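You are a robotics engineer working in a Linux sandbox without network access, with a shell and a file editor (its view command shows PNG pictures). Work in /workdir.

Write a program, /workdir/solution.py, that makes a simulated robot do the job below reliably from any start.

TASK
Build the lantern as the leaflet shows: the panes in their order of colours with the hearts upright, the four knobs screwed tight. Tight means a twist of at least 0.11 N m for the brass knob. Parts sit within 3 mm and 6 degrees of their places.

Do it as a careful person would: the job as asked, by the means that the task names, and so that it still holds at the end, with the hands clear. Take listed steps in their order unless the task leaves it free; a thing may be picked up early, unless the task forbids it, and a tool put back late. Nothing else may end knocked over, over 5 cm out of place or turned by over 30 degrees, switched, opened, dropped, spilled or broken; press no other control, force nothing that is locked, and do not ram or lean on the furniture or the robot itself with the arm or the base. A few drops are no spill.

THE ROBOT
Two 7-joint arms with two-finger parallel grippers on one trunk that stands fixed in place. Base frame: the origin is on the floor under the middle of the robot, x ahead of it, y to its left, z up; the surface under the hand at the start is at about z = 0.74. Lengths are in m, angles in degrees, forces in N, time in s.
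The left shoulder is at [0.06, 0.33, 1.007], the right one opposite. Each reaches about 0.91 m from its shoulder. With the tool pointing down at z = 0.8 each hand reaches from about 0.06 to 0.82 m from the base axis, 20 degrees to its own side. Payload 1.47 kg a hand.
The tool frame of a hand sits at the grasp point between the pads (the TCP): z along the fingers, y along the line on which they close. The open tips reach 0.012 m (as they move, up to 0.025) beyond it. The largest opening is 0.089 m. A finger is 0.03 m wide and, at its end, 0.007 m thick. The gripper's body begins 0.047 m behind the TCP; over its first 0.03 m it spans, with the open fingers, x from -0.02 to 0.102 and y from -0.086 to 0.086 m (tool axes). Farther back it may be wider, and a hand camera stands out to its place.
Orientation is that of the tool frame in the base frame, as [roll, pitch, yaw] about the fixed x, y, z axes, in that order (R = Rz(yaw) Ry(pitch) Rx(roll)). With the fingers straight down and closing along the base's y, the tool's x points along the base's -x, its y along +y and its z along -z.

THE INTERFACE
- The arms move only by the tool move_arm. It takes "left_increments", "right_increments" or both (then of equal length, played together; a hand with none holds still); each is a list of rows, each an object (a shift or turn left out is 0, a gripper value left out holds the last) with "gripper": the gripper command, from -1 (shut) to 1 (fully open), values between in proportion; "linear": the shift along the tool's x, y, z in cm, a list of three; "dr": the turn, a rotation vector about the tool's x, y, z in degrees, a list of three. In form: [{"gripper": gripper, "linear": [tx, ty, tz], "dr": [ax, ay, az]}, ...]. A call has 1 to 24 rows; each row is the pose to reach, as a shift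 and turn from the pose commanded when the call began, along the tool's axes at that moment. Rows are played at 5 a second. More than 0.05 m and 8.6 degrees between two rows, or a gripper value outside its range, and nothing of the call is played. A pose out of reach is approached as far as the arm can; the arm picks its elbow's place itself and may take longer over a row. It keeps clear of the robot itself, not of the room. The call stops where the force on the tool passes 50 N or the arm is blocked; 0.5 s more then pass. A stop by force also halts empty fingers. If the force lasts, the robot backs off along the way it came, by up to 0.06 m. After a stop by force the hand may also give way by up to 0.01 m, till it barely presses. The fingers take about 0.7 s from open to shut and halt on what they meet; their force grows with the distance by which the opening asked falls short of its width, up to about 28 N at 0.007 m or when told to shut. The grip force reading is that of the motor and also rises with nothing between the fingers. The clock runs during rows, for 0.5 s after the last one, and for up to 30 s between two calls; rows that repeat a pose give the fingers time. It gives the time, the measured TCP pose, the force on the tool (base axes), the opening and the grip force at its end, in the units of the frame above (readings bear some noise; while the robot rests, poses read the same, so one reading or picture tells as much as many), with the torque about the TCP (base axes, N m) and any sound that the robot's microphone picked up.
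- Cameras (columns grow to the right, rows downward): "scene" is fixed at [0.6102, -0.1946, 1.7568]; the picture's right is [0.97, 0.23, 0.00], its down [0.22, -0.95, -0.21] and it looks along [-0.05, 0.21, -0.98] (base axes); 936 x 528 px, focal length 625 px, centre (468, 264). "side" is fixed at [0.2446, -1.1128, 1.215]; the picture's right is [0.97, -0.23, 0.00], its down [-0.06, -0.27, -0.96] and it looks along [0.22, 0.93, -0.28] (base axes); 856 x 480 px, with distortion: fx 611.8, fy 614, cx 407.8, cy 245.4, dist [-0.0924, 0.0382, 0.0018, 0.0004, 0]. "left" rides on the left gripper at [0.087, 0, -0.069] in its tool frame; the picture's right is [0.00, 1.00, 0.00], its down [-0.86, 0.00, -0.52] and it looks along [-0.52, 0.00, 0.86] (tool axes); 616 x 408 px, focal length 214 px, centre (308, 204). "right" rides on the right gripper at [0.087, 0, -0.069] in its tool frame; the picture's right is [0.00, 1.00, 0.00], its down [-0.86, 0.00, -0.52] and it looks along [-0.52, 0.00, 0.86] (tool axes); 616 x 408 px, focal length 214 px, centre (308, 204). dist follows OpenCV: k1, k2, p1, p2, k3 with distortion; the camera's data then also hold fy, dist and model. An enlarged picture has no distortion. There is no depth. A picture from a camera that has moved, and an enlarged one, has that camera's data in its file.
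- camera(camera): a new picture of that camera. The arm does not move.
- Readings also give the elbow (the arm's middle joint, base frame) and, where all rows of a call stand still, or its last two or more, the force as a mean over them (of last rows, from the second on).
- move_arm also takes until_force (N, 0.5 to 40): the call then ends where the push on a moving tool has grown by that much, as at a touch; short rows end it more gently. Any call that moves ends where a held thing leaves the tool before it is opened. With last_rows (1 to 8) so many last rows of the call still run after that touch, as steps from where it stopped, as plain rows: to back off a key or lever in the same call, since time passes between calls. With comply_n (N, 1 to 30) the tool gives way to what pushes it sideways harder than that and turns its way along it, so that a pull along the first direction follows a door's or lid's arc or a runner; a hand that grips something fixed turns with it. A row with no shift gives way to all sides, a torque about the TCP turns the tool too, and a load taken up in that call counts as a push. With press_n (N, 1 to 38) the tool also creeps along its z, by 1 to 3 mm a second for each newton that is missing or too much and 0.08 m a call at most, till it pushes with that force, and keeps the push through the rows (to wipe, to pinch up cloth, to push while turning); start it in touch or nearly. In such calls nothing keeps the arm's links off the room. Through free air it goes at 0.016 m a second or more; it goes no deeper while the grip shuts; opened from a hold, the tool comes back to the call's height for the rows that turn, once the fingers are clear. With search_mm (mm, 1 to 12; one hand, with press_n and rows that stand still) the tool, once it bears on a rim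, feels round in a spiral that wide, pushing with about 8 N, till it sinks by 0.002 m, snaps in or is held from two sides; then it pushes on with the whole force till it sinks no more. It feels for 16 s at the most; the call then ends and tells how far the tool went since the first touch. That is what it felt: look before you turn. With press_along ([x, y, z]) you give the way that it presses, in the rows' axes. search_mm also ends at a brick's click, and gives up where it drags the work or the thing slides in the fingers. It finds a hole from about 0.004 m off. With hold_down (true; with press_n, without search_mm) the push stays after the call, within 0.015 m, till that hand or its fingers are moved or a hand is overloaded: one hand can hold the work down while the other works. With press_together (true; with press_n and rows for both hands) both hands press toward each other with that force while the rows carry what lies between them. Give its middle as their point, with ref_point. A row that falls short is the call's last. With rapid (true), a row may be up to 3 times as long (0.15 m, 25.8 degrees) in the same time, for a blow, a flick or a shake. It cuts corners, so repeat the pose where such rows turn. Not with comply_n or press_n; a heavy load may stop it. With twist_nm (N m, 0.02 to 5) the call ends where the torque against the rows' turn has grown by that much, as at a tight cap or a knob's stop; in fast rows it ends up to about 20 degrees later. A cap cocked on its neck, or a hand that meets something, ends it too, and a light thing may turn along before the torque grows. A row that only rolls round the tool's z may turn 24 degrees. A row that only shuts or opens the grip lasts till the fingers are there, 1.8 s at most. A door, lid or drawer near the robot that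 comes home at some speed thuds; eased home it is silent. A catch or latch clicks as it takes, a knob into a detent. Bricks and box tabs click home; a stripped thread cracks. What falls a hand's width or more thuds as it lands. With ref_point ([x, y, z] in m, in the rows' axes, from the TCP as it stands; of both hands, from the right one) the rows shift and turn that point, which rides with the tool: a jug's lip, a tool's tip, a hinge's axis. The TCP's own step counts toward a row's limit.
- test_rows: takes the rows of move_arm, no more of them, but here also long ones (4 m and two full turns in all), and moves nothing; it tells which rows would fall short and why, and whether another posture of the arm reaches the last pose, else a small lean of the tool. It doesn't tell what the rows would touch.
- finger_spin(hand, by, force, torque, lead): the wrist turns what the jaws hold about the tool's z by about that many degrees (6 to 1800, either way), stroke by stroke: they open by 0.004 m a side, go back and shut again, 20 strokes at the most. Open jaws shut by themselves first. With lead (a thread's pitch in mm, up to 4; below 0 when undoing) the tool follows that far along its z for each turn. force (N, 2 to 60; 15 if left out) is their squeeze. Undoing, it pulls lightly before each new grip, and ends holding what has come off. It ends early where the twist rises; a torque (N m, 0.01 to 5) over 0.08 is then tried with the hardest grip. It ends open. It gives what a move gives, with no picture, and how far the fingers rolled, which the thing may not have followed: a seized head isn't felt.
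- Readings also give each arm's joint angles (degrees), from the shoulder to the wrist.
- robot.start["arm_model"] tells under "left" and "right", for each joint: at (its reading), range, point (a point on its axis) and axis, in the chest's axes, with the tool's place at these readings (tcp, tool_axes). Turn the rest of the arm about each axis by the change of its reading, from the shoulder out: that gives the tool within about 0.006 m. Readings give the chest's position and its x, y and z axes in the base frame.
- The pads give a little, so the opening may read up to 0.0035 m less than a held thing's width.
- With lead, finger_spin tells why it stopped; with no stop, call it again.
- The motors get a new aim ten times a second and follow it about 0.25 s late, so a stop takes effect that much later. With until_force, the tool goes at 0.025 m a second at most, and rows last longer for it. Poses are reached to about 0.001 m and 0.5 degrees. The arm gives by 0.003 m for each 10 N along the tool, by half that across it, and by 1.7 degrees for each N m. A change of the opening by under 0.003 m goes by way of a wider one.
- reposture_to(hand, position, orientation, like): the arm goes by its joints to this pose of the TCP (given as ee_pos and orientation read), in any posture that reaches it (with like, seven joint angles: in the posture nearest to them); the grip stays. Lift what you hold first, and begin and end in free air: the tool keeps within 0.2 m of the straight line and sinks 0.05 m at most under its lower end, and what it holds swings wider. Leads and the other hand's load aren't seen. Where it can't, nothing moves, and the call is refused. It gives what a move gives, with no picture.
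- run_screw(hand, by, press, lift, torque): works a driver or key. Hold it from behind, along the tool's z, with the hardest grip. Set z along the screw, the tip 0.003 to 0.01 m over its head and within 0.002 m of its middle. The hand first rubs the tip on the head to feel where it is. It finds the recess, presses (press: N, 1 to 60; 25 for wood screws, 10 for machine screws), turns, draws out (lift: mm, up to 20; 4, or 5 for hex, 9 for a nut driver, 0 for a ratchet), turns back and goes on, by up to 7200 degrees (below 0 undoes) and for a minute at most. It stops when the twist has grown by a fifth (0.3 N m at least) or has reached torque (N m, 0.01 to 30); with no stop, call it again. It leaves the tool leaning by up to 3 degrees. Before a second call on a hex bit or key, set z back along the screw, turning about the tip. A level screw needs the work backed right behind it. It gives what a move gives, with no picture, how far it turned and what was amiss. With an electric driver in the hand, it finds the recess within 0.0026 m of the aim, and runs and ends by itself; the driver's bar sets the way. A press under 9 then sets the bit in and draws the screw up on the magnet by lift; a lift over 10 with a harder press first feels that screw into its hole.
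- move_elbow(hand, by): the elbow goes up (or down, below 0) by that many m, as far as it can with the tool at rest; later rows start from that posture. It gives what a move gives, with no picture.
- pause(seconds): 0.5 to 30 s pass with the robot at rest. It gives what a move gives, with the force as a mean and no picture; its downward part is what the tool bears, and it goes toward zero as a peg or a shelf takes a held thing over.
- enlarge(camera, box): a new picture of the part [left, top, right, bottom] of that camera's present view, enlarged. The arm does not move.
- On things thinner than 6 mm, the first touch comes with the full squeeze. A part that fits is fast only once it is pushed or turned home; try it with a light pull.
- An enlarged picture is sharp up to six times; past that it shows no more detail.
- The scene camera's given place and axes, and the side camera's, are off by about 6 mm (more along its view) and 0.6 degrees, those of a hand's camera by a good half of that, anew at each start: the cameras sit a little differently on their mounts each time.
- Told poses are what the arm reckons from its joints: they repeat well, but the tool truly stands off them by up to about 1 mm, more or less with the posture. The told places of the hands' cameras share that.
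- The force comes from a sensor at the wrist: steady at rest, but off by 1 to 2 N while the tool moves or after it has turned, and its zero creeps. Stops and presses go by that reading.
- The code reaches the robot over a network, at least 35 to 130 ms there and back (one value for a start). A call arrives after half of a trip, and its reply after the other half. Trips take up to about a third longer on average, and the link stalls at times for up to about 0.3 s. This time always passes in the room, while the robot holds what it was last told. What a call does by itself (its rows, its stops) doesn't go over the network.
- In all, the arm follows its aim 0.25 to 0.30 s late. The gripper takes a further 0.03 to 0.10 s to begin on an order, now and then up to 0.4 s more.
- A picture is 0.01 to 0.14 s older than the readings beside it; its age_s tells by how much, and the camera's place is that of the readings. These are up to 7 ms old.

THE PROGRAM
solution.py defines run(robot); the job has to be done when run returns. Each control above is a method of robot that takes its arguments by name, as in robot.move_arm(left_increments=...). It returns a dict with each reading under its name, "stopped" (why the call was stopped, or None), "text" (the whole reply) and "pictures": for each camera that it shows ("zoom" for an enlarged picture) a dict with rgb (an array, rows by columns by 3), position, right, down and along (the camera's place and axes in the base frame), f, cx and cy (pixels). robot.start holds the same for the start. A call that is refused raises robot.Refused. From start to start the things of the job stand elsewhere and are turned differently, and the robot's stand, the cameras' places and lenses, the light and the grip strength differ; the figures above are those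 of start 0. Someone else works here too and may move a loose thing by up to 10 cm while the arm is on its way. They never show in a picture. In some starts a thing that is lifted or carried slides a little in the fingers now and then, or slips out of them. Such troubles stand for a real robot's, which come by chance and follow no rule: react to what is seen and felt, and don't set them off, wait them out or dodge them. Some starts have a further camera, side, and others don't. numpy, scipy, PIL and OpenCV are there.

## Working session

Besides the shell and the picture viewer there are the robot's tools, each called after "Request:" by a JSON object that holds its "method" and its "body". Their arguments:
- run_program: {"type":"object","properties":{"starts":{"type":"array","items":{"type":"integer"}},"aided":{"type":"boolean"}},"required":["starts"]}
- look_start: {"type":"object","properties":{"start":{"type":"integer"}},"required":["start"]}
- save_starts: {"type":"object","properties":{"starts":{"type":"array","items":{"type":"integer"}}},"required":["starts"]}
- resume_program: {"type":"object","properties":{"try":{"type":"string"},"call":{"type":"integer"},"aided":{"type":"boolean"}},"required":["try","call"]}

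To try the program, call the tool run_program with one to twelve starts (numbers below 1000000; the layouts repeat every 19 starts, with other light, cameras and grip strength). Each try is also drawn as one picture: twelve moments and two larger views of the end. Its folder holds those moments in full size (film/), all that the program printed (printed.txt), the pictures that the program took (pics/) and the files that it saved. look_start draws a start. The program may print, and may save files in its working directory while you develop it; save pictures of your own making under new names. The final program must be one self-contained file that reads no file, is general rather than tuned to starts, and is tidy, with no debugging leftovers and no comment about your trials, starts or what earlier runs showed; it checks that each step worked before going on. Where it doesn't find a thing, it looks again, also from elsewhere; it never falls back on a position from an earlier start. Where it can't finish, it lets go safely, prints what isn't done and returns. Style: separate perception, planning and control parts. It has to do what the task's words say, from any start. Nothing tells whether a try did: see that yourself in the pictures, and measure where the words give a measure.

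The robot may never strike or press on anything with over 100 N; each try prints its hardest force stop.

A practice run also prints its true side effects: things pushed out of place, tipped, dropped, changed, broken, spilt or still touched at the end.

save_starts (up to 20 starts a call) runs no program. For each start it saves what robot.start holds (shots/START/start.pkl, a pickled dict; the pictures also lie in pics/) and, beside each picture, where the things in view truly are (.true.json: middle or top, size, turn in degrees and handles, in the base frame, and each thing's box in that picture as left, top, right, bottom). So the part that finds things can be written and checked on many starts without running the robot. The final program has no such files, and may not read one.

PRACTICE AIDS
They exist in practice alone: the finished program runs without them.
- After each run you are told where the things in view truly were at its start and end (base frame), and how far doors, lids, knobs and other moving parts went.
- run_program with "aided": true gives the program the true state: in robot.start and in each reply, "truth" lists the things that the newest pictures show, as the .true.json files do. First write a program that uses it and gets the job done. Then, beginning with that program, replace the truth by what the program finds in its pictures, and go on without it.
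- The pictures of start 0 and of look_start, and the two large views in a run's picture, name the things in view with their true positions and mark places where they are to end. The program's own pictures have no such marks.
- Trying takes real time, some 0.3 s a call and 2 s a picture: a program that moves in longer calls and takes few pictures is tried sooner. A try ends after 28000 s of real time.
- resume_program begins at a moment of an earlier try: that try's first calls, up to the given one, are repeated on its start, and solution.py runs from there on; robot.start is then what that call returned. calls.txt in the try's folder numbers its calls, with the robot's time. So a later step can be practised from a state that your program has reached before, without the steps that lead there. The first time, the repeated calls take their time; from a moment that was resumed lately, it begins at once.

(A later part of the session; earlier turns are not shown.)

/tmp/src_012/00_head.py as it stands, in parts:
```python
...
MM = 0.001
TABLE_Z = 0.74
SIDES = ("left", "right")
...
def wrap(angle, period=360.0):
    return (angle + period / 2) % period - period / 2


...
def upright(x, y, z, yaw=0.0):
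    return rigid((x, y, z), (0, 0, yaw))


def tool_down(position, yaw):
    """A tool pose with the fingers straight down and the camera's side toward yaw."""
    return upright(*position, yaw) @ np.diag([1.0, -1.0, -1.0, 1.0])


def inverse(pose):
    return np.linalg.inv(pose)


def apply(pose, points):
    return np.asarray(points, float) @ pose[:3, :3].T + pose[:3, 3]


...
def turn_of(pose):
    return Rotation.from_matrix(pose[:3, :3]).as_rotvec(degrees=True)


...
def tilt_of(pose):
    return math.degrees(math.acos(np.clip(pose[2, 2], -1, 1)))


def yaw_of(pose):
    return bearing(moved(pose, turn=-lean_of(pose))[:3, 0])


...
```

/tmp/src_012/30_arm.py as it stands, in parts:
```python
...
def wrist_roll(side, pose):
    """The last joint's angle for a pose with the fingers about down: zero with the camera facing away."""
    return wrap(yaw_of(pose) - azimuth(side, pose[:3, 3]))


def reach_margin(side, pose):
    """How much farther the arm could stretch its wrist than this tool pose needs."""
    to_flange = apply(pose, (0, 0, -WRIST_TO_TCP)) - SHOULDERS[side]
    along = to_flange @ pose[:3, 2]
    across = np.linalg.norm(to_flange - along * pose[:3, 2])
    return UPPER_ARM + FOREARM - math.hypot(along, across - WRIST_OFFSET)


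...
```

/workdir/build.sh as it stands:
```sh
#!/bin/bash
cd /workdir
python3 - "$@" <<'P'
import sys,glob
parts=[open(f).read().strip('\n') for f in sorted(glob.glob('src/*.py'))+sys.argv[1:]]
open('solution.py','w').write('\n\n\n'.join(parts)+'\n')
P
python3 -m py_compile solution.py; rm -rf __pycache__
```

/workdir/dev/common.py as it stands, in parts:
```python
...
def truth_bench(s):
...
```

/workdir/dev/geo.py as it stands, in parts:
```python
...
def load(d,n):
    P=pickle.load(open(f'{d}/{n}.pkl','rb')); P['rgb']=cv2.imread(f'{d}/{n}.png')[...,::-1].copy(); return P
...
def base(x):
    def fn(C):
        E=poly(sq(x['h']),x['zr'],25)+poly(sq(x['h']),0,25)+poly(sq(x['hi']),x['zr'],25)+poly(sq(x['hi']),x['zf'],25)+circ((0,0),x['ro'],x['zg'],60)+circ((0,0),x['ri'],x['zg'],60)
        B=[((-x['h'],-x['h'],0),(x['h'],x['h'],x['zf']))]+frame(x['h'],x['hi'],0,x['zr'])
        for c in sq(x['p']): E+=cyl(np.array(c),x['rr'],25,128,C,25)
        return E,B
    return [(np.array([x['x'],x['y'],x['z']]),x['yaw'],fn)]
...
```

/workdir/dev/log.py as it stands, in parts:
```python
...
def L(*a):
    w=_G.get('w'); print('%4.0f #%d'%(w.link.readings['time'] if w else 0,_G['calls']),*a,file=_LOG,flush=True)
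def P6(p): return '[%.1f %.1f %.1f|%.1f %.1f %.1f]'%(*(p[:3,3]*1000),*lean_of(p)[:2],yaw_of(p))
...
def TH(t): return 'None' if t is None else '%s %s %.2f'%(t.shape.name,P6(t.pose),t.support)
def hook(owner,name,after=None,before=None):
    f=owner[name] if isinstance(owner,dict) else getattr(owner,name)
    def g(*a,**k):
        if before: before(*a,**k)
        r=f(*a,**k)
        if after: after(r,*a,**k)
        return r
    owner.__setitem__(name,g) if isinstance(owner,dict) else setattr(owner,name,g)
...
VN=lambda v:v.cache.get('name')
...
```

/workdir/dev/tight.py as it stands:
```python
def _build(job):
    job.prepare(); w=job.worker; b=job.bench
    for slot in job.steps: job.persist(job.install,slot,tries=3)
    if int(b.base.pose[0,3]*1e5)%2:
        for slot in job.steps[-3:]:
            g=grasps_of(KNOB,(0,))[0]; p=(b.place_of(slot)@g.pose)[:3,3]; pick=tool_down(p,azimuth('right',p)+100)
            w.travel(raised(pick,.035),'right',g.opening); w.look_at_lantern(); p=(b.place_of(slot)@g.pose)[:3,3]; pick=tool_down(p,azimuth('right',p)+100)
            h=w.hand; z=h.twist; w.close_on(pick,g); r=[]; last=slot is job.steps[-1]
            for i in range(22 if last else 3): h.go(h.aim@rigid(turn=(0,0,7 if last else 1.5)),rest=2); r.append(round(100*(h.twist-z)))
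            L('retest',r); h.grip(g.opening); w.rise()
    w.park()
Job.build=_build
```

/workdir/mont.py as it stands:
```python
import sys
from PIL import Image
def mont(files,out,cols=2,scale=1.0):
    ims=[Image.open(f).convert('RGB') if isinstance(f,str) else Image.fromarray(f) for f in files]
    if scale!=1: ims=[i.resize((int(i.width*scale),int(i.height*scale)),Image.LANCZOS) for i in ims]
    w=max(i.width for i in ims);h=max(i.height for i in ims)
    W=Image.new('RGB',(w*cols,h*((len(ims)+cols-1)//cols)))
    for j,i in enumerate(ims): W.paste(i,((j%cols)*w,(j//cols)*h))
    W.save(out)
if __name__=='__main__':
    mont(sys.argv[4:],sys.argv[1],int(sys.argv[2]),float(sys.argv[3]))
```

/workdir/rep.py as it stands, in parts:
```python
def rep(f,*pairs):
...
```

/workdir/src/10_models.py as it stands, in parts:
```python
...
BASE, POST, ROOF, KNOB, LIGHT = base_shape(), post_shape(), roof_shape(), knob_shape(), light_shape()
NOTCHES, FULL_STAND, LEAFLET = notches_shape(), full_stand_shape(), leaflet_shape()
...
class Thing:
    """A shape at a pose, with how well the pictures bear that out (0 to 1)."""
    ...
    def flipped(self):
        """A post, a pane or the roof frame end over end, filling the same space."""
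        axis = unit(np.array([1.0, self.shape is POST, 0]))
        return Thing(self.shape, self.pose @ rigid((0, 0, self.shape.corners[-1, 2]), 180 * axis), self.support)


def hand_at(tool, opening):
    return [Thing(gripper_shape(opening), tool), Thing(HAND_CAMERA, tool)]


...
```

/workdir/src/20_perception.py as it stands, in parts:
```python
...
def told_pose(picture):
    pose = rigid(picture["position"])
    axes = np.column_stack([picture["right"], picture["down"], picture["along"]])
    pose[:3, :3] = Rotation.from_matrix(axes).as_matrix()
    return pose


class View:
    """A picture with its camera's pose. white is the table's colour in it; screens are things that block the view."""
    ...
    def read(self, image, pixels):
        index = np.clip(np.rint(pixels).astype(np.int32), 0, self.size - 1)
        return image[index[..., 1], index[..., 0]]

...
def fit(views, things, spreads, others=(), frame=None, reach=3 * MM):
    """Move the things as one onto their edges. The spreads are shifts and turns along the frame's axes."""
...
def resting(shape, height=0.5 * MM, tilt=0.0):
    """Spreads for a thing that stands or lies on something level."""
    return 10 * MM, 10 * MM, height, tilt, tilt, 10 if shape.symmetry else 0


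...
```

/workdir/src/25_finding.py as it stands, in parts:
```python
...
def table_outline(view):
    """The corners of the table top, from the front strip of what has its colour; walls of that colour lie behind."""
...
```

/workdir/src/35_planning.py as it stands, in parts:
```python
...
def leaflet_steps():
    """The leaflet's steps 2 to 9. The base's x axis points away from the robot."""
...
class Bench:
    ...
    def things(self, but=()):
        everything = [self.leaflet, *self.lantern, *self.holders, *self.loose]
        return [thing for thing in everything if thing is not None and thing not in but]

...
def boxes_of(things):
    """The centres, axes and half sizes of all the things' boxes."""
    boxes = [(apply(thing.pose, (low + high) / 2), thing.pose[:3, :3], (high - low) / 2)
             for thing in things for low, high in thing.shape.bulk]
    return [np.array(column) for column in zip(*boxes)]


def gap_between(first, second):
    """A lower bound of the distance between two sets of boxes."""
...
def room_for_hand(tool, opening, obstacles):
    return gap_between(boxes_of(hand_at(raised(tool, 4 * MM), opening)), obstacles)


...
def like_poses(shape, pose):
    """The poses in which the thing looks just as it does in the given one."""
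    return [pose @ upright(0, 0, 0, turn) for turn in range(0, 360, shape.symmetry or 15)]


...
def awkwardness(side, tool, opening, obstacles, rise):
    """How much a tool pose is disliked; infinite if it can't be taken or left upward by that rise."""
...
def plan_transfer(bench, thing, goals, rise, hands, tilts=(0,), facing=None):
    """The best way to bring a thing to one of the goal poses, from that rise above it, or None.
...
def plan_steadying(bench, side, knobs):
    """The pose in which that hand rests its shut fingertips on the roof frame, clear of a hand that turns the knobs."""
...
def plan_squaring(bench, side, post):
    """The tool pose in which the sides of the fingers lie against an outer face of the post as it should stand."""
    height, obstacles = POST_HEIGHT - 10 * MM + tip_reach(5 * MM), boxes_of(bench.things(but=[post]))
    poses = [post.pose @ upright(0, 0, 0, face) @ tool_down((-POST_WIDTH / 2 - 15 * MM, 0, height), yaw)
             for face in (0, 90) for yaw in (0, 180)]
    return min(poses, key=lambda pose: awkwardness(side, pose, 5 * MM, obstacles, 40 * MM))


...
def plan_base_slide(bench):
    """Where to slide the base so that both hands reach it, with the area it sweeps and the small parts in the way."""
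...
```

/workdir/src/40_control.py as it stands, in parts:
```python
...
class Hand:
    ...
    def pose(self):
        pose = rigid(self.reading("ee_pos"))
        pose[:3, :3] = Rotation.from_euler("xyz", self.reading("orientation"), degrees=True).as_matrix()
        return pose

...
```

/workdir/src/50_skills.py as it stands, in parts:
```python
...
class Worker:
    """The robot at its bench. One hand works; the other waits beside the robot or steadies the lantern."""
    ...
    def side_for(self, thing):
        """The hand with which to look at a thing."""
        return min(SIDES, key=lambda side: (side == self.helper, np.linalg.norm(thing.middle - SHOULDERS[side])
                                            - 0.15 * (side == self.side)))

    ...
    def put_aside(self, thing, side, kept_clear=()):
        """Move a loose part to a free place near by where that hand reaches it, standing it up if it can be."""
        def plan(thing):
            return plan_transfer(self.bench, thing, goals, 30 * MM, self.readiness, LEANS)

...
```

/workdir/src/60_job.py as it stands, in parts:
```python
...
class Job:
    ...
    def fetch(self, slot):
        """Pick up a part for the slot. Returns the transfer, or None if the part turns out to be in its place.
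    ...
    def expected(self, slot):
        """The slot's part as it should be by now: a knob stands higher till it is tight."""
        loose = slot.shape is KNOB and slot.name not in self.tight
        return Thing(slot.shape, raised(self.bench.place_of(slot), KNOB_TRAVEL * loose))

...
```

```bash
cd /workdir && cat dev/log.py; echo ------; cat dev/plansim.py; echo -----; cat mkresume.py; echo ----; cat dev/common.py; echo ----; cat rep.py
```

```text
import pickle, time, traceback, os
np.set_printoptions(precision=1,suppress=True,linewidth=200)
_LOG=open('log.txt','w'); _G={'n':0,'calls':0,'views':{}}
def L(*a):
    w=_G.get('w'); print('%4.0f #%d'%(w.link.readings['time'] if w else 0,_G['calls']),*a,file=_LOG,flush=True)
def P6(p): return '[%.1f %.1f %.1f|%.1f %.1f %.1f]'%(*(p[:3,3]*1000),*lean_of(p)[:2],yaw_of(p))
def D6(p): return '[%.2f %.2f %.2f|%.2f %.2f %.2f]'%(*(p[:3,3]*1000),*turn_of(p))
def TH(t): return 'None' if t is None else '%s %s %.2f'%(t.shape.name,P6(t.pose),t.support)
def hook(owner,name,after=None,before=None):
    f=owner[name] if isinstance(owner,dict) else getattr(owner,name)
    def g(*a,**k):
        if before: before(*a,**k)
        r=f(*a,**k)
        if after: after(r,*a,**k)
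        return r
    owner.__setitem__(name,g) if isinstance(owner,dict) else setattr(owner,name,g)
def _call(r,link,control,**k):
    _G['calls']+=1
    if r.get('truth') and r.get('pictures'): _G['truth']=r['truth']
    t=r.get('text','')
    for word in('thud','crack','click'):
        if word in t: L('SOUND',word)
    if r.get('stopped') and 'as much as was asked' not in r['stopped']: L('STOP',r['stopped'][:150])
def _view(v,cam,*a,**k):
    n=_G['n']=_G['n']+1; name='v%03d'%n; v.cache['name']=name
    cv2.imwrite(name+'.png',v.rgb[...,::-1]); w=_G['w']; h=getattr(cam,'hand',None)
    _G['views'][name]=dict(picture={k:v.picture[k] for k in('f','cx','cy')},pose=v.pose,white=v.white,tool=h and h.pose,opening=h and h.opening,side=h and h.side,truth=_G.get('truth'),
        things=[(t.shape.name,t.pose) for t in w.bench.things()],nl=len(w.bench.lantern),table=w.bench.table,load=w.load and (w.load.shape.name,w.load.in_tool))
    pickle.dump(_G['views'],open('views.pkl','wb'))
def _state(job,*a,**k):
    w,b=job.worker,job.bench; pk=lambda t:t and (t.shape.name,t.pose)
    pickle.dump(dict(side=w.side,aims={s:h.aim for s,h in w.hands.items()},cams={s:(c.mount,c.white,c.seat) for s,c in w.cameras.items()},scene=w.scene.mount,table=b.table,leaflet=pk(b.leaflet),base=pk(b.base),
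        holders=[pk(t) for t in b.holders],loose=[pk(t) for t in b.loose],built={k:pk(t) for k,t in b.built.items()}),open('state%d.pkl'%_G['calls'],'wb'))
    L('=====',*[getattr(x,'name',getattr(x,'__name__','')) for x in a])
VN=lambda v:v.cache.get('name')
hook(Worker,'__init__',lambda r,w,*a:_G.update(w=w))
hook(Link,'call',_call); hook(HandCamera,'view',_view); hook(SceneCamera,'view',_view); hook(Job,'persist',None,_state)
_ti=Trouble.__init__
Trouble.__init__=lambda s,*a:(_ti(s,*a),L('TROUBLE',*a))[0]
_g=globals()
hook(_g,'calibrate',lambda r,*a:L('calib',D6(r[0]),TH(r[1])))
hook(_g,'refind',lambda r,v,t,*a:L('refind',VN(v),TH(r),'' if r is None else (r.pose-t.pose)[:3,3]*1000))
hook(_g,'fit_lantern',lambda r,v,l,*a:L('lantern',VN(v),r and D6(inverse(l[0].pose)@r[0].pose),r and ' '.join('%.2f'%t.support for t in r)))
hook(_g,'fit_in_hand',lambda r,v,sh,tool,it,*a:L('inhand',VN(v),'d',(inverse(tool)@r.pose-it)[:3,3]*1000,turn_of(inverse(tool)@r.pose@inverse(it)),'%.2f'%r.support))
hook(_g,'find_grooves',lambda r,v,l,p,*a:L('grooves',*[apply(inverse(p),x)*1000 for x in r]))
hook(_g,'plan_base_slide',lambda r,b:L('slide',P6(r.goal),[t.shape.name for t in r.in_the_way]))
hook(_g,'roll_on',lambda r,h,a,*k:L('roll',r,'%.0f -> j7 %.0f z %.1f'%(a,h.roll,h.pose[2,3]*1000),'F',h.force,'tw',h.twist))
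hook(Job,'take_stock',lambda r,j,*a:L('stock','; '.join('%s %.0f %.0f %.2f'%(t.shape.name[:5],*(t.pose[:2,3]*1000),t.support) for t in j.bench.loose)))
hook(Hand,'feel_toward',lambda r,h,p,f,s:L('  feel',r,'off',(h.pose-p)[:3,3]*1000,'F',h.force,'w %.1f'%(h.opening*1000)))
hook(Hand,'settle_at',lambda r,h,p,pt=(0,0,0),*a:L('  settle',(apply(h.pose,pt)-apply(p,pt))*1000))
hook(Worker,'take',lambda r,w,t,*a:L('took',r.side,TH(t),'cost %.1f w %.1f j3 %.0f'%(r.cost,w.hand.opening*1000,w.hand.elbow_swing)))
hook(Job,'inspect',lambda r,*a:r and L('inspect',D6(r[0]),'%.2f'%r[1]))
hook(_g,'tighten',lambda r,*a:L('twists',np.round(np.array(r)*100)))
def _posts(r,w,*a):
    v,Ln=r
    if not any(t.shape is ROOF for t in Ln): L('posts',*['%.1f/%.2f'%(wrap(yaw_of(q.pose)-yaw_of(p.pose)),q.support) for p in Ln if p.shape is POST for q in fit([v],[p],(.6*MM,.6*MM,0,.4,.4,5),[t for t in Ln if t is not p],raised(p.pose,.1),2*MM)],
        'true',*[wrap(t['yaw']-b['yaw'],90) for p in Ln if p.shape is POST for t in _G.get('truth') or [] if t['name']=='grooved post' and np.hypot(*(t['centre'][:2]-p.pose[:2,3]))<.01 for b in _G['truth'] if b['name']=='lantern base'])
hook(Worker,'look_at_lantern',_posts)
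_run=run
def run(robot):
    try: _run(robot)
    except Exception: L(traceback.format_exc()); print(traceback.format_exc()[-600:])
------
exec(open('/workdir/dev/common.py').read())
LF=pickle.load(open('dev/tables.pkl','rb'))
class FH:
    roll=0
def full_bench(s):
    b=truth_bench(s); b.leaflet=Thing(LEAFLET,LF[s]); P=pickle.load(open(f'shots/{s}/start.pkl','rb'))['pictures']['scene']
    b.table=table_outline(View(P,told_pose(P))); return b
def fake(s):
    w=Worker.__new__(Worker); w.bench=b=full_bench(s); w.hands={k:FH() for k in SIDES}; w.side='left'; w.load=None
    j=Job.__new__(Job); j.worker=w; j.bench=b; j.steps=leaflet_steps(); j.out=[]
    def take(thing,plan):
        t=plan(thing); w.side=t.side; b.loose.remove(thing); w.sh=thing.shape
        j.out.append('%s%s%.0f%s'%(thing.shape.name[0],t.side[0].upper(),t.cost,'/%.0f'%(180-tilt_of(t.pick)) if tilt_of(t.pick)<178 else '')); return t
    def set_down(pose):
        t=Thing(w.sh,pose,1.); b.loose.append(t); j.out.append('>'); return t
    w.take=take; w.set_down=set_down; return j
if __name__=='__main__':
  for s in range(19):
    j=fake(s); b=j.bench; w=j.worker; t0=time.time(); p0=b.base.pose
    try:
        for _ in range(4):
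            sl=plan_base_slide(b)
            if not sl.in_the_way: break
            th=sl.in_the_way[0]; w.put_aside(th,['left' if th.shape is LIGHT else 'right'],th.middle,[sl.swept])
        tr=plan_transfer(b,b.base,[b.base.pose],.1,w.readiness)
        j.out.append('slide%s %s %.0f'%((sl.goal-p0)[:2,3]*1000,tr and tr.side,yaw_of(sl.goal)-yaw_of(p0))); b.base=Thing(BASE,sl.goal)
        for st in j.steps:
            j.fetch(st); b.built[st.name]=Thing(st.shape,b.place_of(st))
    except Trouble as e: j.out.append('FAIL '+str(e))
    print(s,' '.join(j.out),'%.0fs'%(time.time()-t0))
-----
"""mkresume.py RUN CALL [RUN CALL ...] -> dev/resume.py ; the state is chosen by the start's time"""
import sys,pickle,base64,glob,os
S={}
for run,call in zip(sys.argv[1::2],sys.argv[2::2]):
    s=pickle.load(open(f'runs/{run}/state{call}.pkl','rb')); s['call']=int(call)
    if run.startswith('010'):
        M=pickle.load(open('/tmp/M.pkl','rb'))[run]; s['cams']={k:(M[k],*v[1:]) for k,v in s['cams'].items()}
    t=[float(l.split()[1]) for l in open(f'runs/{run}/calls.txt') if l.split()[0]==call][0]; S[t]=s
open('dev/resume.py','w').write('''import base64
_S=pickle.loads(base64.b64decode(%r))
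def _resume(job):
    w,b=job.worker,job.bench; s=_S[min(_S,key=lambda t:abs(t-w.link.readings['time']+1))]; _G['calls']+=s['call']
    ALL={x.name:x for x in [BASE,POST,ROOF,KNOB,LIGHT,LEAFLET,STAND,RACK,REST,*PANES.values()]}; up=lambda t:t and Thing(ALL[t[0]],t[1],1.)
    w.side=s['side']; w.scene.mount=s['scene']; b.table=s['table']; b.leaflet=up(s['leaflet']); b.base=up(s['base'])
    b.holders=[up(t) for t in s['holders']]; b.loose=[up(t) for t in s['loose']]; b.built={k:up(t) for k,t in s['built'].items()}
    for k in SIDES: w.hands[k].aim=s['aims'][k]; c=w.cameras[k]; c.mount,c.white,c.seat=s['cams'][k]
    for k,v in s.get('job',{}).items(): setattr(job,k,v)
Job.prepare=_resume
'''%base64.b64encode(pickle.dumps(S)))
----
import sys,glob,pickle,time
sys.path.insert(0,'/workdir')
from mont import mont
for _f in sorted(glob.glob('/workdir/src/*.py')): exec(compile(open(_f).read(),_f,'exec'))
np.set_printoptions(precision=2,suppress=True,linewidth=200)
SH={'lantern base':BASE,'grooved post':POST,'roof frame':ROOF,'brass knob':KNOB,'battery tea light':LIGHT,**{c+' pane':s for c,s in PANES.items()}}
def truth_things(tr): return [Thing(SH[t['name']],upright(*t['centre'][:2],t['foot_top_z'][0],t['yaw'])) for t in tr if t['name'] in SH]
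def loadrun(d):
    o=pickle.load(open(d+'/out.pkl','rb'))
    for k,v in o.items():
        if k not in('truth','start'): v['rgb']=cv2.imread(f'{d}/{k}.png')[...,::-1].copy()
    return o
def V_(P,white=None,change=np.eye(4)): return View(P,told_pose(P)@change,white,[Thing(gripper_shape(P["opening"]),P["tool"])] if "tool" in P else [])
def mosaic(o):
    P=dict(o['scene']); P['rgb']=np.vstack([np.hstack([o[f't{i}{j}']['rgb'] for i in range(3)]) for j in range(3)]); P['f']*=3; P['cx']*=3; P['cy']*=3; return P
def draw(view,things,others=(),im=None):
    im=view.rgb.copy() if im is None else im
    for t in things:
        for u in Outline(view,t,[*things,*others]).pixels: cv2.circle(im,tuple(int(a) for a in np.round(u*16)),10,(0,255,255),-1,cv2.LINE_AA,4)
    return im
def err(t,T):
    c=[u for u in T if u.shape is t.shape]
    if not c: return None
    u=min(c,key=lambda u:apart(u.pose,t.pose)); return np.r_[(t.pose-u.pose)[:3,3]*1000,wrap(yaw_of(t.pose)-yaw_of(u.pose),t.shape.symmetry or 1e-9)].round(1)
import json
def truth_bench(s):
    T={}
    for f in glob.glob(f'shots/{s}/pics/*.true.json'):
        d=json.load(open(f)); d=d if isinstance(d,list) else d['things']
        for t in d: T[(t['name'],tuple(t['centre']))]=t
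    A=truth_things(T.values()); b=Bench(); b.base=[t for t in A if t.shape is BASE][0]; b.base=turned_like(b.base,np.eye(4)); b.loose=[t for t in A if t.shape is not BASE]
    PP=[t for t in A if t.shape is POST]; r=[t for t in A if t.shape is ROOF][0]
    b.holders=[Thing(STAND,upright(*np.mean([x.pose[:2,3] for x in PP],0),.74,yaw_of(PP[0].pose))),rack_under([t for t in A if 'pane' in t.shape.name]),Thing(REST,at_height(r.pose,.74))]
    return b
ALL={s.name:s for s in [BASE,POST,ROOF,KNOB,LIGHT,LEAFLET,STAND,RACK,REST,*PANES.values()]}
_VC={}
def lv(run,name):
    """view, things, record"""
    d=sorted(glob.glob(f'/workdir/runs/{run}*'))[0]
    if d not in _VC: _VC[d]=pickle.load(open(d+'/views.pkl','rb'))
    if isinstance(name,int): name='v%03d'%name
    r=_VC[d][name]; f=glob.glob(f'{d}/{name}.*')[0]
    P=dict(r['picture'],rgb=cv2.imread(f)[...,::-1].copy())
    v=View(P,r['pose'],r['white'],[Thing(gripper_shape(r['opening']+PAD_GIVE),r['tool'])] if r['side'] else [])
    v.cache['name']=name
    return v,[Thing(ALL[n],p) for n,p in r['things']],r
def lantern_of(T,r):
    i=[t.shape for t in T].index(BASE); return T[i:i+r['nl']]
def show(ims,cols=2,scale=1,out='v/a.png'):
    fs=[]
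    for i,im in enumerate(ims):
        f=f'/tmp/s{i}.png'; cv2.imwrite(f,im[...,::-1]); fs.append(f)
    mont(fs,out,cols,scale)
def crop(v,T,t,k=3,m=12):
    px=v.project(t.corners); lo=np.clip(px.min(0)-m,0,None).astype(int); hi=np.minimum(px.max(0)+m,v.size).astype(int)
    im=cv2.resize(v.rgb,None,fx=k,fy=k,interpolation=cv2.INTER_CUBIC); im=(255*(im/255.)**.6).astype(np.uint8)
    for u in Outline(v,t,T,6).pixels: cv2.circle(im,tuple(int(a) for a in np.round(((u+.5)*k-.5)*16)),14,(0,255,255),-1,cv2.LINE_AA,4)
    return im[lo[1]*k:hi[1]*k,lo[0]*k:hi[0]*k]
----
def rep(f,*pairs):
    import glob
    f=glob.glob(f'/workdir/src/{f}*')[0] if '/' not in f else f
    s=open(f).read()
    for a,b in zip(pairs[::2],pairs[1::2]):
        if isinstance(a,tuple):
            i=s.index(a[0]); j=s.index(a[1],i+1) if a[1] else len(s); s=s[:i]+b+s[j:]
        else:
            assert s.count(a)==1,(s.count(a),a); s=s.replace(a,b)
    open(f,'w').write(s)
```

```bash
cd /workdir && rm -f dev/tight.py && python3 - <<'E'
from rep import rep
rep('dev/log.py',
"built={k:pk(t) for k,t in b.built.items()}),","built={k:pk(t) for k,t in b.built.items()},helper=w.helper,job=dict(tight=set(job.tight))),",
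("hook(_g,'fit_in_hand'","hook(_g,'find_grooves'"),"hook(_g,'fit_in_hand',lambda r,v,g,tool,*a:L('inhand',VN(v),'d',(inverse(tool)@(r.pose-g.pose))[:3,3]*1000,turn_of(inverse(tool)@r.pose@inverse(g.pose)@tool),'%.2f'%r.support))\n",
("hook(_g,'roll_on'","hook(Job,'take_stock'"),"hook(Hand,'roll_by',lambda r,h,a,**k:k and L('roll',bool(r),'%.0f -> j7 %.0f z %.1f'%(a,h.roll,h.pose[2,3]*1000),'F',h.force,'tw',h.twist))\n",
("hook(Job,'inspect'",None),'''hook(_g,'screw_tight',lambda r,*a:L('twists',np.round(np.array(r)*100)))
hook(_g,'thread_catches',lambda r,h:L('catches',r,'F',h.force))
def _sits(r,v,part,others):
    s=fit([v],[part],resting(part.shape,2*MM,1.0),others)[0]; L('sits',r,VN(v),(s.middle-part.middle)*1000,'%.2f'%s.support)
hook(_g,'sits_in_place',_sits)
def _true_turn(p): return [wrap(t['yaw']-b['yaw'],90) for t in _G.get('truth') or [] if t['name']=='grooved post' and np.hypot(*(t['centre'][:2]-p.pose[:2,3]))<.01 for b in _G['truth'] if b['name']=='lantern base']
hook(_g,'post_turn',lambda r,v,p,o:L('post_turn',VN(v),'%.1f'%r,_true_turn(p)))
hook(_g,'pin_down',lambda r,vs,t,o:L('pin_down',*map(VN,vs),TH(t),'->',TH(r),r and 'tilt %.0f'%tilt_of(r.pose)))
hook(Job,'seek',lambda r,j,s,v:L('seek',r,VN(v),*[TH(t) for t in j.bench.loose if t.shape is s]))
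hook(Worker,'steady',lambda r,w,s,p:L('steady',s,P6(p),(w.hands[s].pose-p)[:3,3]*1000,'F',w.hands[s].force))
hook(Worker,'set_down',lambda r,w,p:L('set_down',P6(p)))
hook(_g,'push_square',lambda r,w,p:L('pushed',TH(p)))
_build=Job.build
def _b(job):
    try: _build(job)
    except Trouble: raise
    except Exception: L(traceback.format_exc()); print(traceback.format_exc()[-600:]); raise
Job.build=_b
''')
rep('mkresume.py',"w.side=s['side'];","w.side=s['side']; w.helper=s.get('helper');")
E
cat > dev/plansim.py <<'E'
exec(open('/workdir/dev/common.py').read())
LF=pickle.load(open('dev/tables.pkl','rb'))
class FH:
    roll=0
def full_bench(s):
    b=truth_bench(s); b.leaflet=Thing(LEAFLET,LF[s]); P=pickle.load(open(f'shots/{s}/start.pkl','rb'))['pictures']['scene']
    for t in b.loose: t.support=1.
    b.table=table_outline(View(P,told_pose(P))); return b
def fake(s):
    w=Worker.__new__(Worker); w.bench=b=full_bench(s); w.hands={k:FH() for k in SIDES}; w.side='left'; w.load=w.helper=None
    j=Job.__new__(Job); j.worker=w; j.bench=b; j.steps=leaflet_steps(); j.out=[]; j.tight=set()
    def take(thing,plan):
        t=plan(thing); w.side=t.side; b.loose.remove(thing); w.sh=thing.shape
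        j.out.append('%s%s%.0f%s'%(thing.shape.name[0],t.side[0].upper(),t.cost,'/%.0f>%.0f'%(180-tilt_of(t.pick),180-tilt_of(t.place)) if min(tilt_of(t.pick),tilt_of(t.place))<178 else '')); return t
    def set_down(pose):
        t=Thing(w.sh,pose,1.)
        if t.shape is POST and tilt_of(pose)>90: t=t.flipped()
        j.out.append('>%.0f'%tilt_of(t.pose))
        if t.shape in (KNOB,LIGHT) and tilt_of(pose)<50: t.pose=upright(*pose[:2,3],TABLE_Z)
        b.loose.append(t); return t
    w.take=take; w.set_down=set_down; return j
def slide(j):
    b,w=j.bench,j.worker; p0=b.base.pose
    for _ in range(4):
        sl=plan_base_slide(b)
        if not sl.in_the_way: break
        th=sl.in_the_way[0]; w.put_aside(th,'left' if th.shape is LIGHT else 'right',[sl.swept])
    tr=plan_transfer(b,b.base,like_poses(BASE,b.base.pose),.1,w.readiness)
    j.out.append('slide%s %s %.0f'%((sl.goal-p0)[:2,3]*1000,tr and tr.side,yaw_of(sl.goal)-yaw_of(p0))); b.base=Thing(BASE,sl.goal)
if __name__=='__main__':
  for s in map(int,sys.argv[1:]) if sys.argv[1:] else range(19):
    j=fake(s); b=j.bench; w=j.worker; t0=time.time()
    try:
        slide(j)
        for st in j.steps:
            if st.shape is ROOF:
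                for p in [t for t in b.lantern if t.shape is POST]:
                    sd=w.side_for(b.base); q=plan_squaring(b,sd,p); j.out.append('sq%.0f'%awkwardness(sd,q,5*MM,boxes_of(b.things(but=[p])),.04))
            j.fetch(st); b.built[st.name]=j.expected(st)
        for side,helper,sg in (('left','right',1),('right','left',-1)):
            K=[j.expected(o) for o in j.steps if o.shape is KNOB and o.pose[1,3]*sg>0]
            p=plan_steadying(b,helper,K)
            turning=[part for k in K for yaw in range(0,360,30) for part in hand_at(tool_down(apply(k.pose,(0,0,.03)),yaw),.04)]
            j.out.append('st[room %.0f/%.0f reach %.0f lean %.0f yaw %.0f roll %.0f|work %.0f %.0f]'%(1000*room_for_hand(p,0,boxes_of(turning)),1000*room_for_hand(p,0,boxes_of(b.things(but=[x for x in b.lantern if x.shape is not KNOB]))),1000*reach_margin(helper,p),180-tilt_of(p),yaw_of(p),wrist_roll(helper,p),
               1000*min(reach_margin(side,tool_down(apply(k.pose,(0,0,.03)),0)) for k in K),1000*gap_between(boxes_of(turning),boxes_of([b.leaflet]))))
    except Trouble as e: j.out.append('FAIL '+str(e))
    print(s,' '.join(j.out),'%.0fs'%(time.time()-t0),flush=True)
E
(python3 dev/plansim.py 0 1 2 3 4 5 6 7 8 9 > /tmp/a.txt 2>&1 &  python3 dev/plansim.py 10 11 12 13 14 15 16 17 18 > /tmp/b.txt 2>&1; wait); cat /tmp/a.txt /tmp/b.txt
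```

```text
0 slide[-35.   0.] left 0 pL1 pL1 pL1 pL1 tL5 bR4 gR2 yR1 rR1 sq2 sq1 sq1 sq1 rL4 kR3 kR1 kR1 kR4/20>20 >0 kR2 st[room 20/19 reach 238 lean 55 yaw -98 roll -127|work 78 108] st[room 20/19 reach 171 lean 55 yaw 82 roll 109|work 84 120] 5s
1 tL0 >0 slide[-85. -25.] left 0 pL1 pL1 pL1 pL1 tL1 bR4 gR2 yR1 rR1 sq3 sq1 sq1 sq1 rL4 kR3 kR1 kR1 kR3 st[room 17/19 reach 260 lean 55 yaw -100 roll -134|work 112 132] st[room 17/19 reach 188 lean 55 yaw 80 roll 104|work 89 146] 3s
2 slide[-20. -15.] left 0 pL1 pL1 pL1 pL1 tL1 bL2 gL2 yL1 rL1 sq1 sq1 sq1 sq1 rL2 kL1 kR3 kR1 kR4 st[room 20/19 reach 120 lean 55 yaw -68 roll -101|work 151 117] st[room 20/19 reach 329 lean 55 yaw 112 roll 137|work 52 87] 2s
3 slide[-30.   0.] left 0 pL1 pL1 pL1 pL1 tL1 bR4 gR2 yR1 rR1 sq2 sq1 sq1 sq1 rL4 kL1 kR3 kR5/20>20 >0 kR1 kR5/20>20 >0 kR1 st[room 18/19 reach 210 lean 55 yaw -90 roll -120|work 98 86] st[room 18/19 reach 217 lean 55 yaw 90 roll 116|work 77 88] 4s
4 slide[-25. -30.] left 0 pL1 pL1 pL1 pL1 tL2 bR4 gR2 yR1 rR1 sq2 sq1 sq1 sq1 rL4 kL1 kR3 kR5/20>20 >0 kR1 kR5/20>20 >0 kR1 st[room 20/19 reach 167 lean 55 yaw -82 roll -111|work 96 95] st[room 20/19 reach 242 lean 55 yaw 98 roll 125|work 64 82] 4s
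5 kL0 >0 slide[-110.   10.] left 0 pL1 pL1 pL1 pL1 tL1 bR4 gR2 yR1 rR1 sq1 sq1 sq1 sq1 rL4 kL1 kL1 kR3 kR1 st[room 17/19 reach 228 lean 55 yaw -89 roll -116|work 95 130] st[room 17/19 reach 232 lean 55 yaw 91 roll 122|work 108 129] 3s
6 kL0 >0 slide[-55. -25.] left 0 pL1 pL1 pL1 pL1 tL1 bR4 gR2 yR1 rR1 sq1 sq1 sq1 sq1 rL4 kR3 kR1 kR2 kR3 st[room 17/19 reach 323 lean 55 yaw -133 roll -165|work 44 94] st[room 15/12 reach 41 lean 55 yaw 57 roll 83|work 114 147] 3s
7 tL0 >0 slide[-105.   25.] left 0 pL1 pL1 pL1 pL1 tL1 bL3 gL2 yL1 rL1 sq1 sq1 sq1 sq1 rL2 kR3 kR1 kR3 kR4/20>20 >0 kR1 st[room 18/19 reach 248 lean 55 yaw -90 roll -130|work 183 147] st[room 18/19 reach 280 lean 55 yaw 90 roll 111|work 86 149] 3s
8 slide[-35.  35.] left 0 pL1 pL1 pL1 pL1 tL1 bR4 gR2 yR1 rR1 sq1 sq1 sq1 sq1 rL4 kR3 kR1 kR1 kR1 st[room 18/19 reach 109 lean 55 yaw -60 roll -85|work 122 114] st[room 18/19 reach 329 lean 55 yaw 120 roll 156|work 106 78] 2s
9 slide[-25. -10.] left 0 pL1 pL1 pL1 pL1 tL2 bL2 gL2 yL1 rL1 sq1 sq1 sq1 sq1 rL2 kL2 kR3 kR1 kR4/20>20 >0 kR1 st[room 17/19 reach 179 lean 55 yaw -78 roll -113|work 157 118] st[room 17/19 reach 305 lean 55 yaw 102 roll 126|work 69 103] 3s
10 slide[0. 0.] left 0 pL1 pL1 pL1 pL1 tL1 bR4 gR2 yR1 rR1 sq1 sq1 sq1 sq1 rL4 kL1 kL1 kR3 kR6 st[room 18/19 reach 297 lean 55 yaw -105 roll -141|work 131 108] st[room 18/19 reach 189 lean 55 yaw 75 roll 99|work 111 123] 2s
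11 tL1 >0 slide[-95.  15.] left 0 pL1 pL1 pL1 pL1 tL1 bR5 gR2 yR1 rR1 sq1 sq1 sq1 sq1 rL4 kL1 kR3 kR1 kR1 st[room 16/12 reach 54 lean 55 yaw -59 roll -87|work 125 208] st[room 17/19 reach 334 lean 55 yaw 131 roll 162|work 43 159] 3s
12 tL0 >0 slide[-155.  -70.] left 0 pL1 pL1 pL1 pL1 tL1 bL2 gL2 yL1 rL1 sq1 sq1 sq1 sq1 rL2 kL1 kL1 kL1 kR3 st[room 17/19 reach 290 lean 55 yaw -100 roll -144|work 198 191] st[room 17/19 reach 251 lean 55 yaw 80 roll 99|work 99 204] 2s
13 slide[0. 0.] left 0 pL1 pL1 pL1 pL1 tL2 bR4 gR2 yR1 rR1 sq1 sq1 sq1 sq1 rL4 kL1 kR3 kR1 kR1 st[room 18/19 reach 287 lean 55 yaw -105 roll -139|work 114 87] st[room 18/19 reach 174 lean 55 yaw 75 roll 100|work 104 107] 2s
14 slide[-30. -15.] left 0 pL1 pL1 pL1 pL1 tL2 bR4 gR2 yR1 rR1 sq2 sq1 sq1 sq1 rL4 kL2 kR3 kR1 kR4/20>20 >0 kR1 st[room 17/19 reach 201 lean 55 yaw -87 roll -118|work 110 95] st[room 17/19 reach 237 lean 55 yaw 93 roll 119|work 74 91] 4s
15 kR5 >0 slide[-25. -20.] right 0 pL3 pL1 pL1 pL1 tL2 bL2 gL2 yL1 rL1 sq1 sq1 sq1 sq1 rL2 kL1 kR3 kR1 kR5/20>20 >0 kR1 st[room 17/19 reach 212 lean 55 yaw -92 roll -121|work 84 72] st[room 17/19 reach 198 lean 55 yaw 88 roll 114|work 76 74] 4s
16 slide[0. 0.] left 0 pL1 pL1 pL1 pL1 tL2 bR4 gR2 yR1 rR1 sq1 sq1 sq1 sq1 rL4 kR3 kR1 kR7/20>20 >0 kR1 kR3/10>10 >0 kR1 st[room 17/19 reach 328 lean 55 yaw -108 roll -135|work 78 111] st[room 17/19 reach 158 lean 55 yaw 72 roll 105|work 154 134] 3s
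17 slide[0. 0.] left 0 pL1 pL1 pL1 pL1 tL1 bR4 gR2 yR1 rR1 sq1 sq1 sq1 sq1 rL4 kL1 kR3 kR1 kR1 st[room 20/19 reach 103 lean 55 yaw -53 roll -78|work 144 166] st[room 20/19 reach 354 lean 55 yaw 127 roll 166|work 126 121] 2s
18 tL1 >0 slide[-100.  -15.] left 0 pL1 pL1 pL1 pL1 tL1 bR4 gR2 yR1 rR1 sq1 sq1 sq1 sq1 rL4 kL1 kR3 kR2 kR5/20>20 >0 kR1 st[room 17/19 reach 153 lean 55 yaw -73 roll -108|work 159 186] st[room 17/19 reach 323 lean 55 yaw 107 roll 131|work 62 165] 3sTraceback (most recent call last):
  File "<stdin>", line 25, in <module>
  File "/workdir/rep.py", line 3, in rep
    f=glob.glob(f'/workdir/src/{f}*')[0] if '/' not in f else f
      ~~~~~~~~~~~~~~~~~~~~~~~~~~~~~~~^^^
IndexError: list index out of range
```

```bash
cd /workdir && python3 - <<'E'
from rep import rep
rep('./mkresume.py',"w.side=s['side'];","w.side=s['side']; w.helper=s.get('helper');")
E
grep ===== runs/012_start106/log.txt | tail -8; ls runs/012_start106/*.pkl | tr '\n' ' '; python3 mkresume.py 012_start106 284 && ./build.sh dev/log.py dev/resume.py
```

```text
 354 #123 ===== install front left post
 397 #141 ===== install tea light
 436 #159 ===== install blue pane
 498 #188 ===== install green pane
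 548 #212 ===== install yellow pane
 597 #236 ===== install red pane
 648 #260 ===== install roof frame
 698 #284 ===== install back left knob
runs/012_start106/state104.pkl runs/012_start106/state123.pkl runs/012_start106/state141.pkl runs/012_start106/state159.pkl runs/012_start106/state188.pkl runs/012_start106/state212.pkl runs/012_start106/state236.pkl runs/012_start106/state260.pkl runs/012_start106/state284.pkl runs/012_start106/state36.pkl runs/012_start106/state6.pkl runs/012_start106/state66.pkl runs/012_start106/state84.pkl runs/012_start106/views.pkl 
```

Request:
{"method": "resume_program", "body": {"try": "012_start106", "call": 284, "aided": true}}

```text
start 106: the program ran to its end; ended at 1415 s after 373 calls; force stops 0; side effects: none; picture: runs/015_start106/film.png
truly, at the start (base frame, m): lantern base middle [0.669, -0.01, 0.806], turned -49.0 degrees; grooved post middle [0.589, 0.193, 0.802], turned -108.0 degrees; grooved post middle [0.571, 0.136, 0.802], turned -18.0 degrees; grooved post middle [0.646, 0.175, 0.802], turned -108.0 degrees; grooved post middle [0.628, 0.118, 0.802], turned 162.0 degrees; red pane middle [0.703, -0.154, 0.799], turned -85.0 degrees; yellow pane middle [0.614, -0.161, 0.799], turned -85.0 degrees; blue pane middle [0.748, -0.15, 0.799], turned -85.0 degrees; green pane middle [0.658, -0.157, 0.799], turned -85.0 degrees; battery tea light middle [0.545, -0.025, 0.759], turned -2.0 degrees; roof frame middle [0.637, 0.319, 0.764], turned -108.0 degrees; brass knob middle [0.726, -0.293, 0.753], turned -143.0 degrees; brass knob middle [0.676, -0.236, 0.753], turned -38.0 degrees; brass knob middle [0.54, -0.172, 0.753], turned -125.0 degrees; brass knob middle [0.572, -0.278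, 0.753], turned 50.0 degrees; post stand middle [0.609, 0.156, 0.757], turned -108.0 degrees
truly, at the end (base frame, m): lantern base middle [0.576, 0.025, 0.806], turned -99.0 degrees; grooved post middle [0.523, -0.012, 0.808], turned -9.0 degrees; grooved post middle [0.612, -0.027, 0.808], turned 81.0 degrees; grooved post middle [0.538, 0.077, 0.808], turned -99.0 degrees; grooved post middle [0.627, 0.063, 0.808], turned 172.0 degrees; red pane middle [0.531, 0.033, 0.807], turned -99.0 degrees; yellow pane middle [0.568, -0.019, 0.807], turned -9.0 degrees; blue pane middle [0.62, 0.018, 0.807], turned -99.0 degrees; green pane middle [0.582, 0.07, 0.807], turned -9.0 degrees; battery tea light middle [0.576, 0.025, 0.777], turned 34.0 degrees; roof frame middle [0.576, 0.025, 0.862], turned 171.0 degrees; brass knob middle [0.524, -0.012, 0.879], turned -84.0 degrees; brass knob middle [0.539, 0.077, 0.879], turned -139.0 degrees; brass knob middle [0.627, 0.062, 0.879], turned -61.0 degrees; brass knob middle [0.613, -0.027, 0.879], turned -79.0 degrees
Trouble: the fingers shut to 0 mm instead of 22.
The lantern is built and its four knobs are tight.
```

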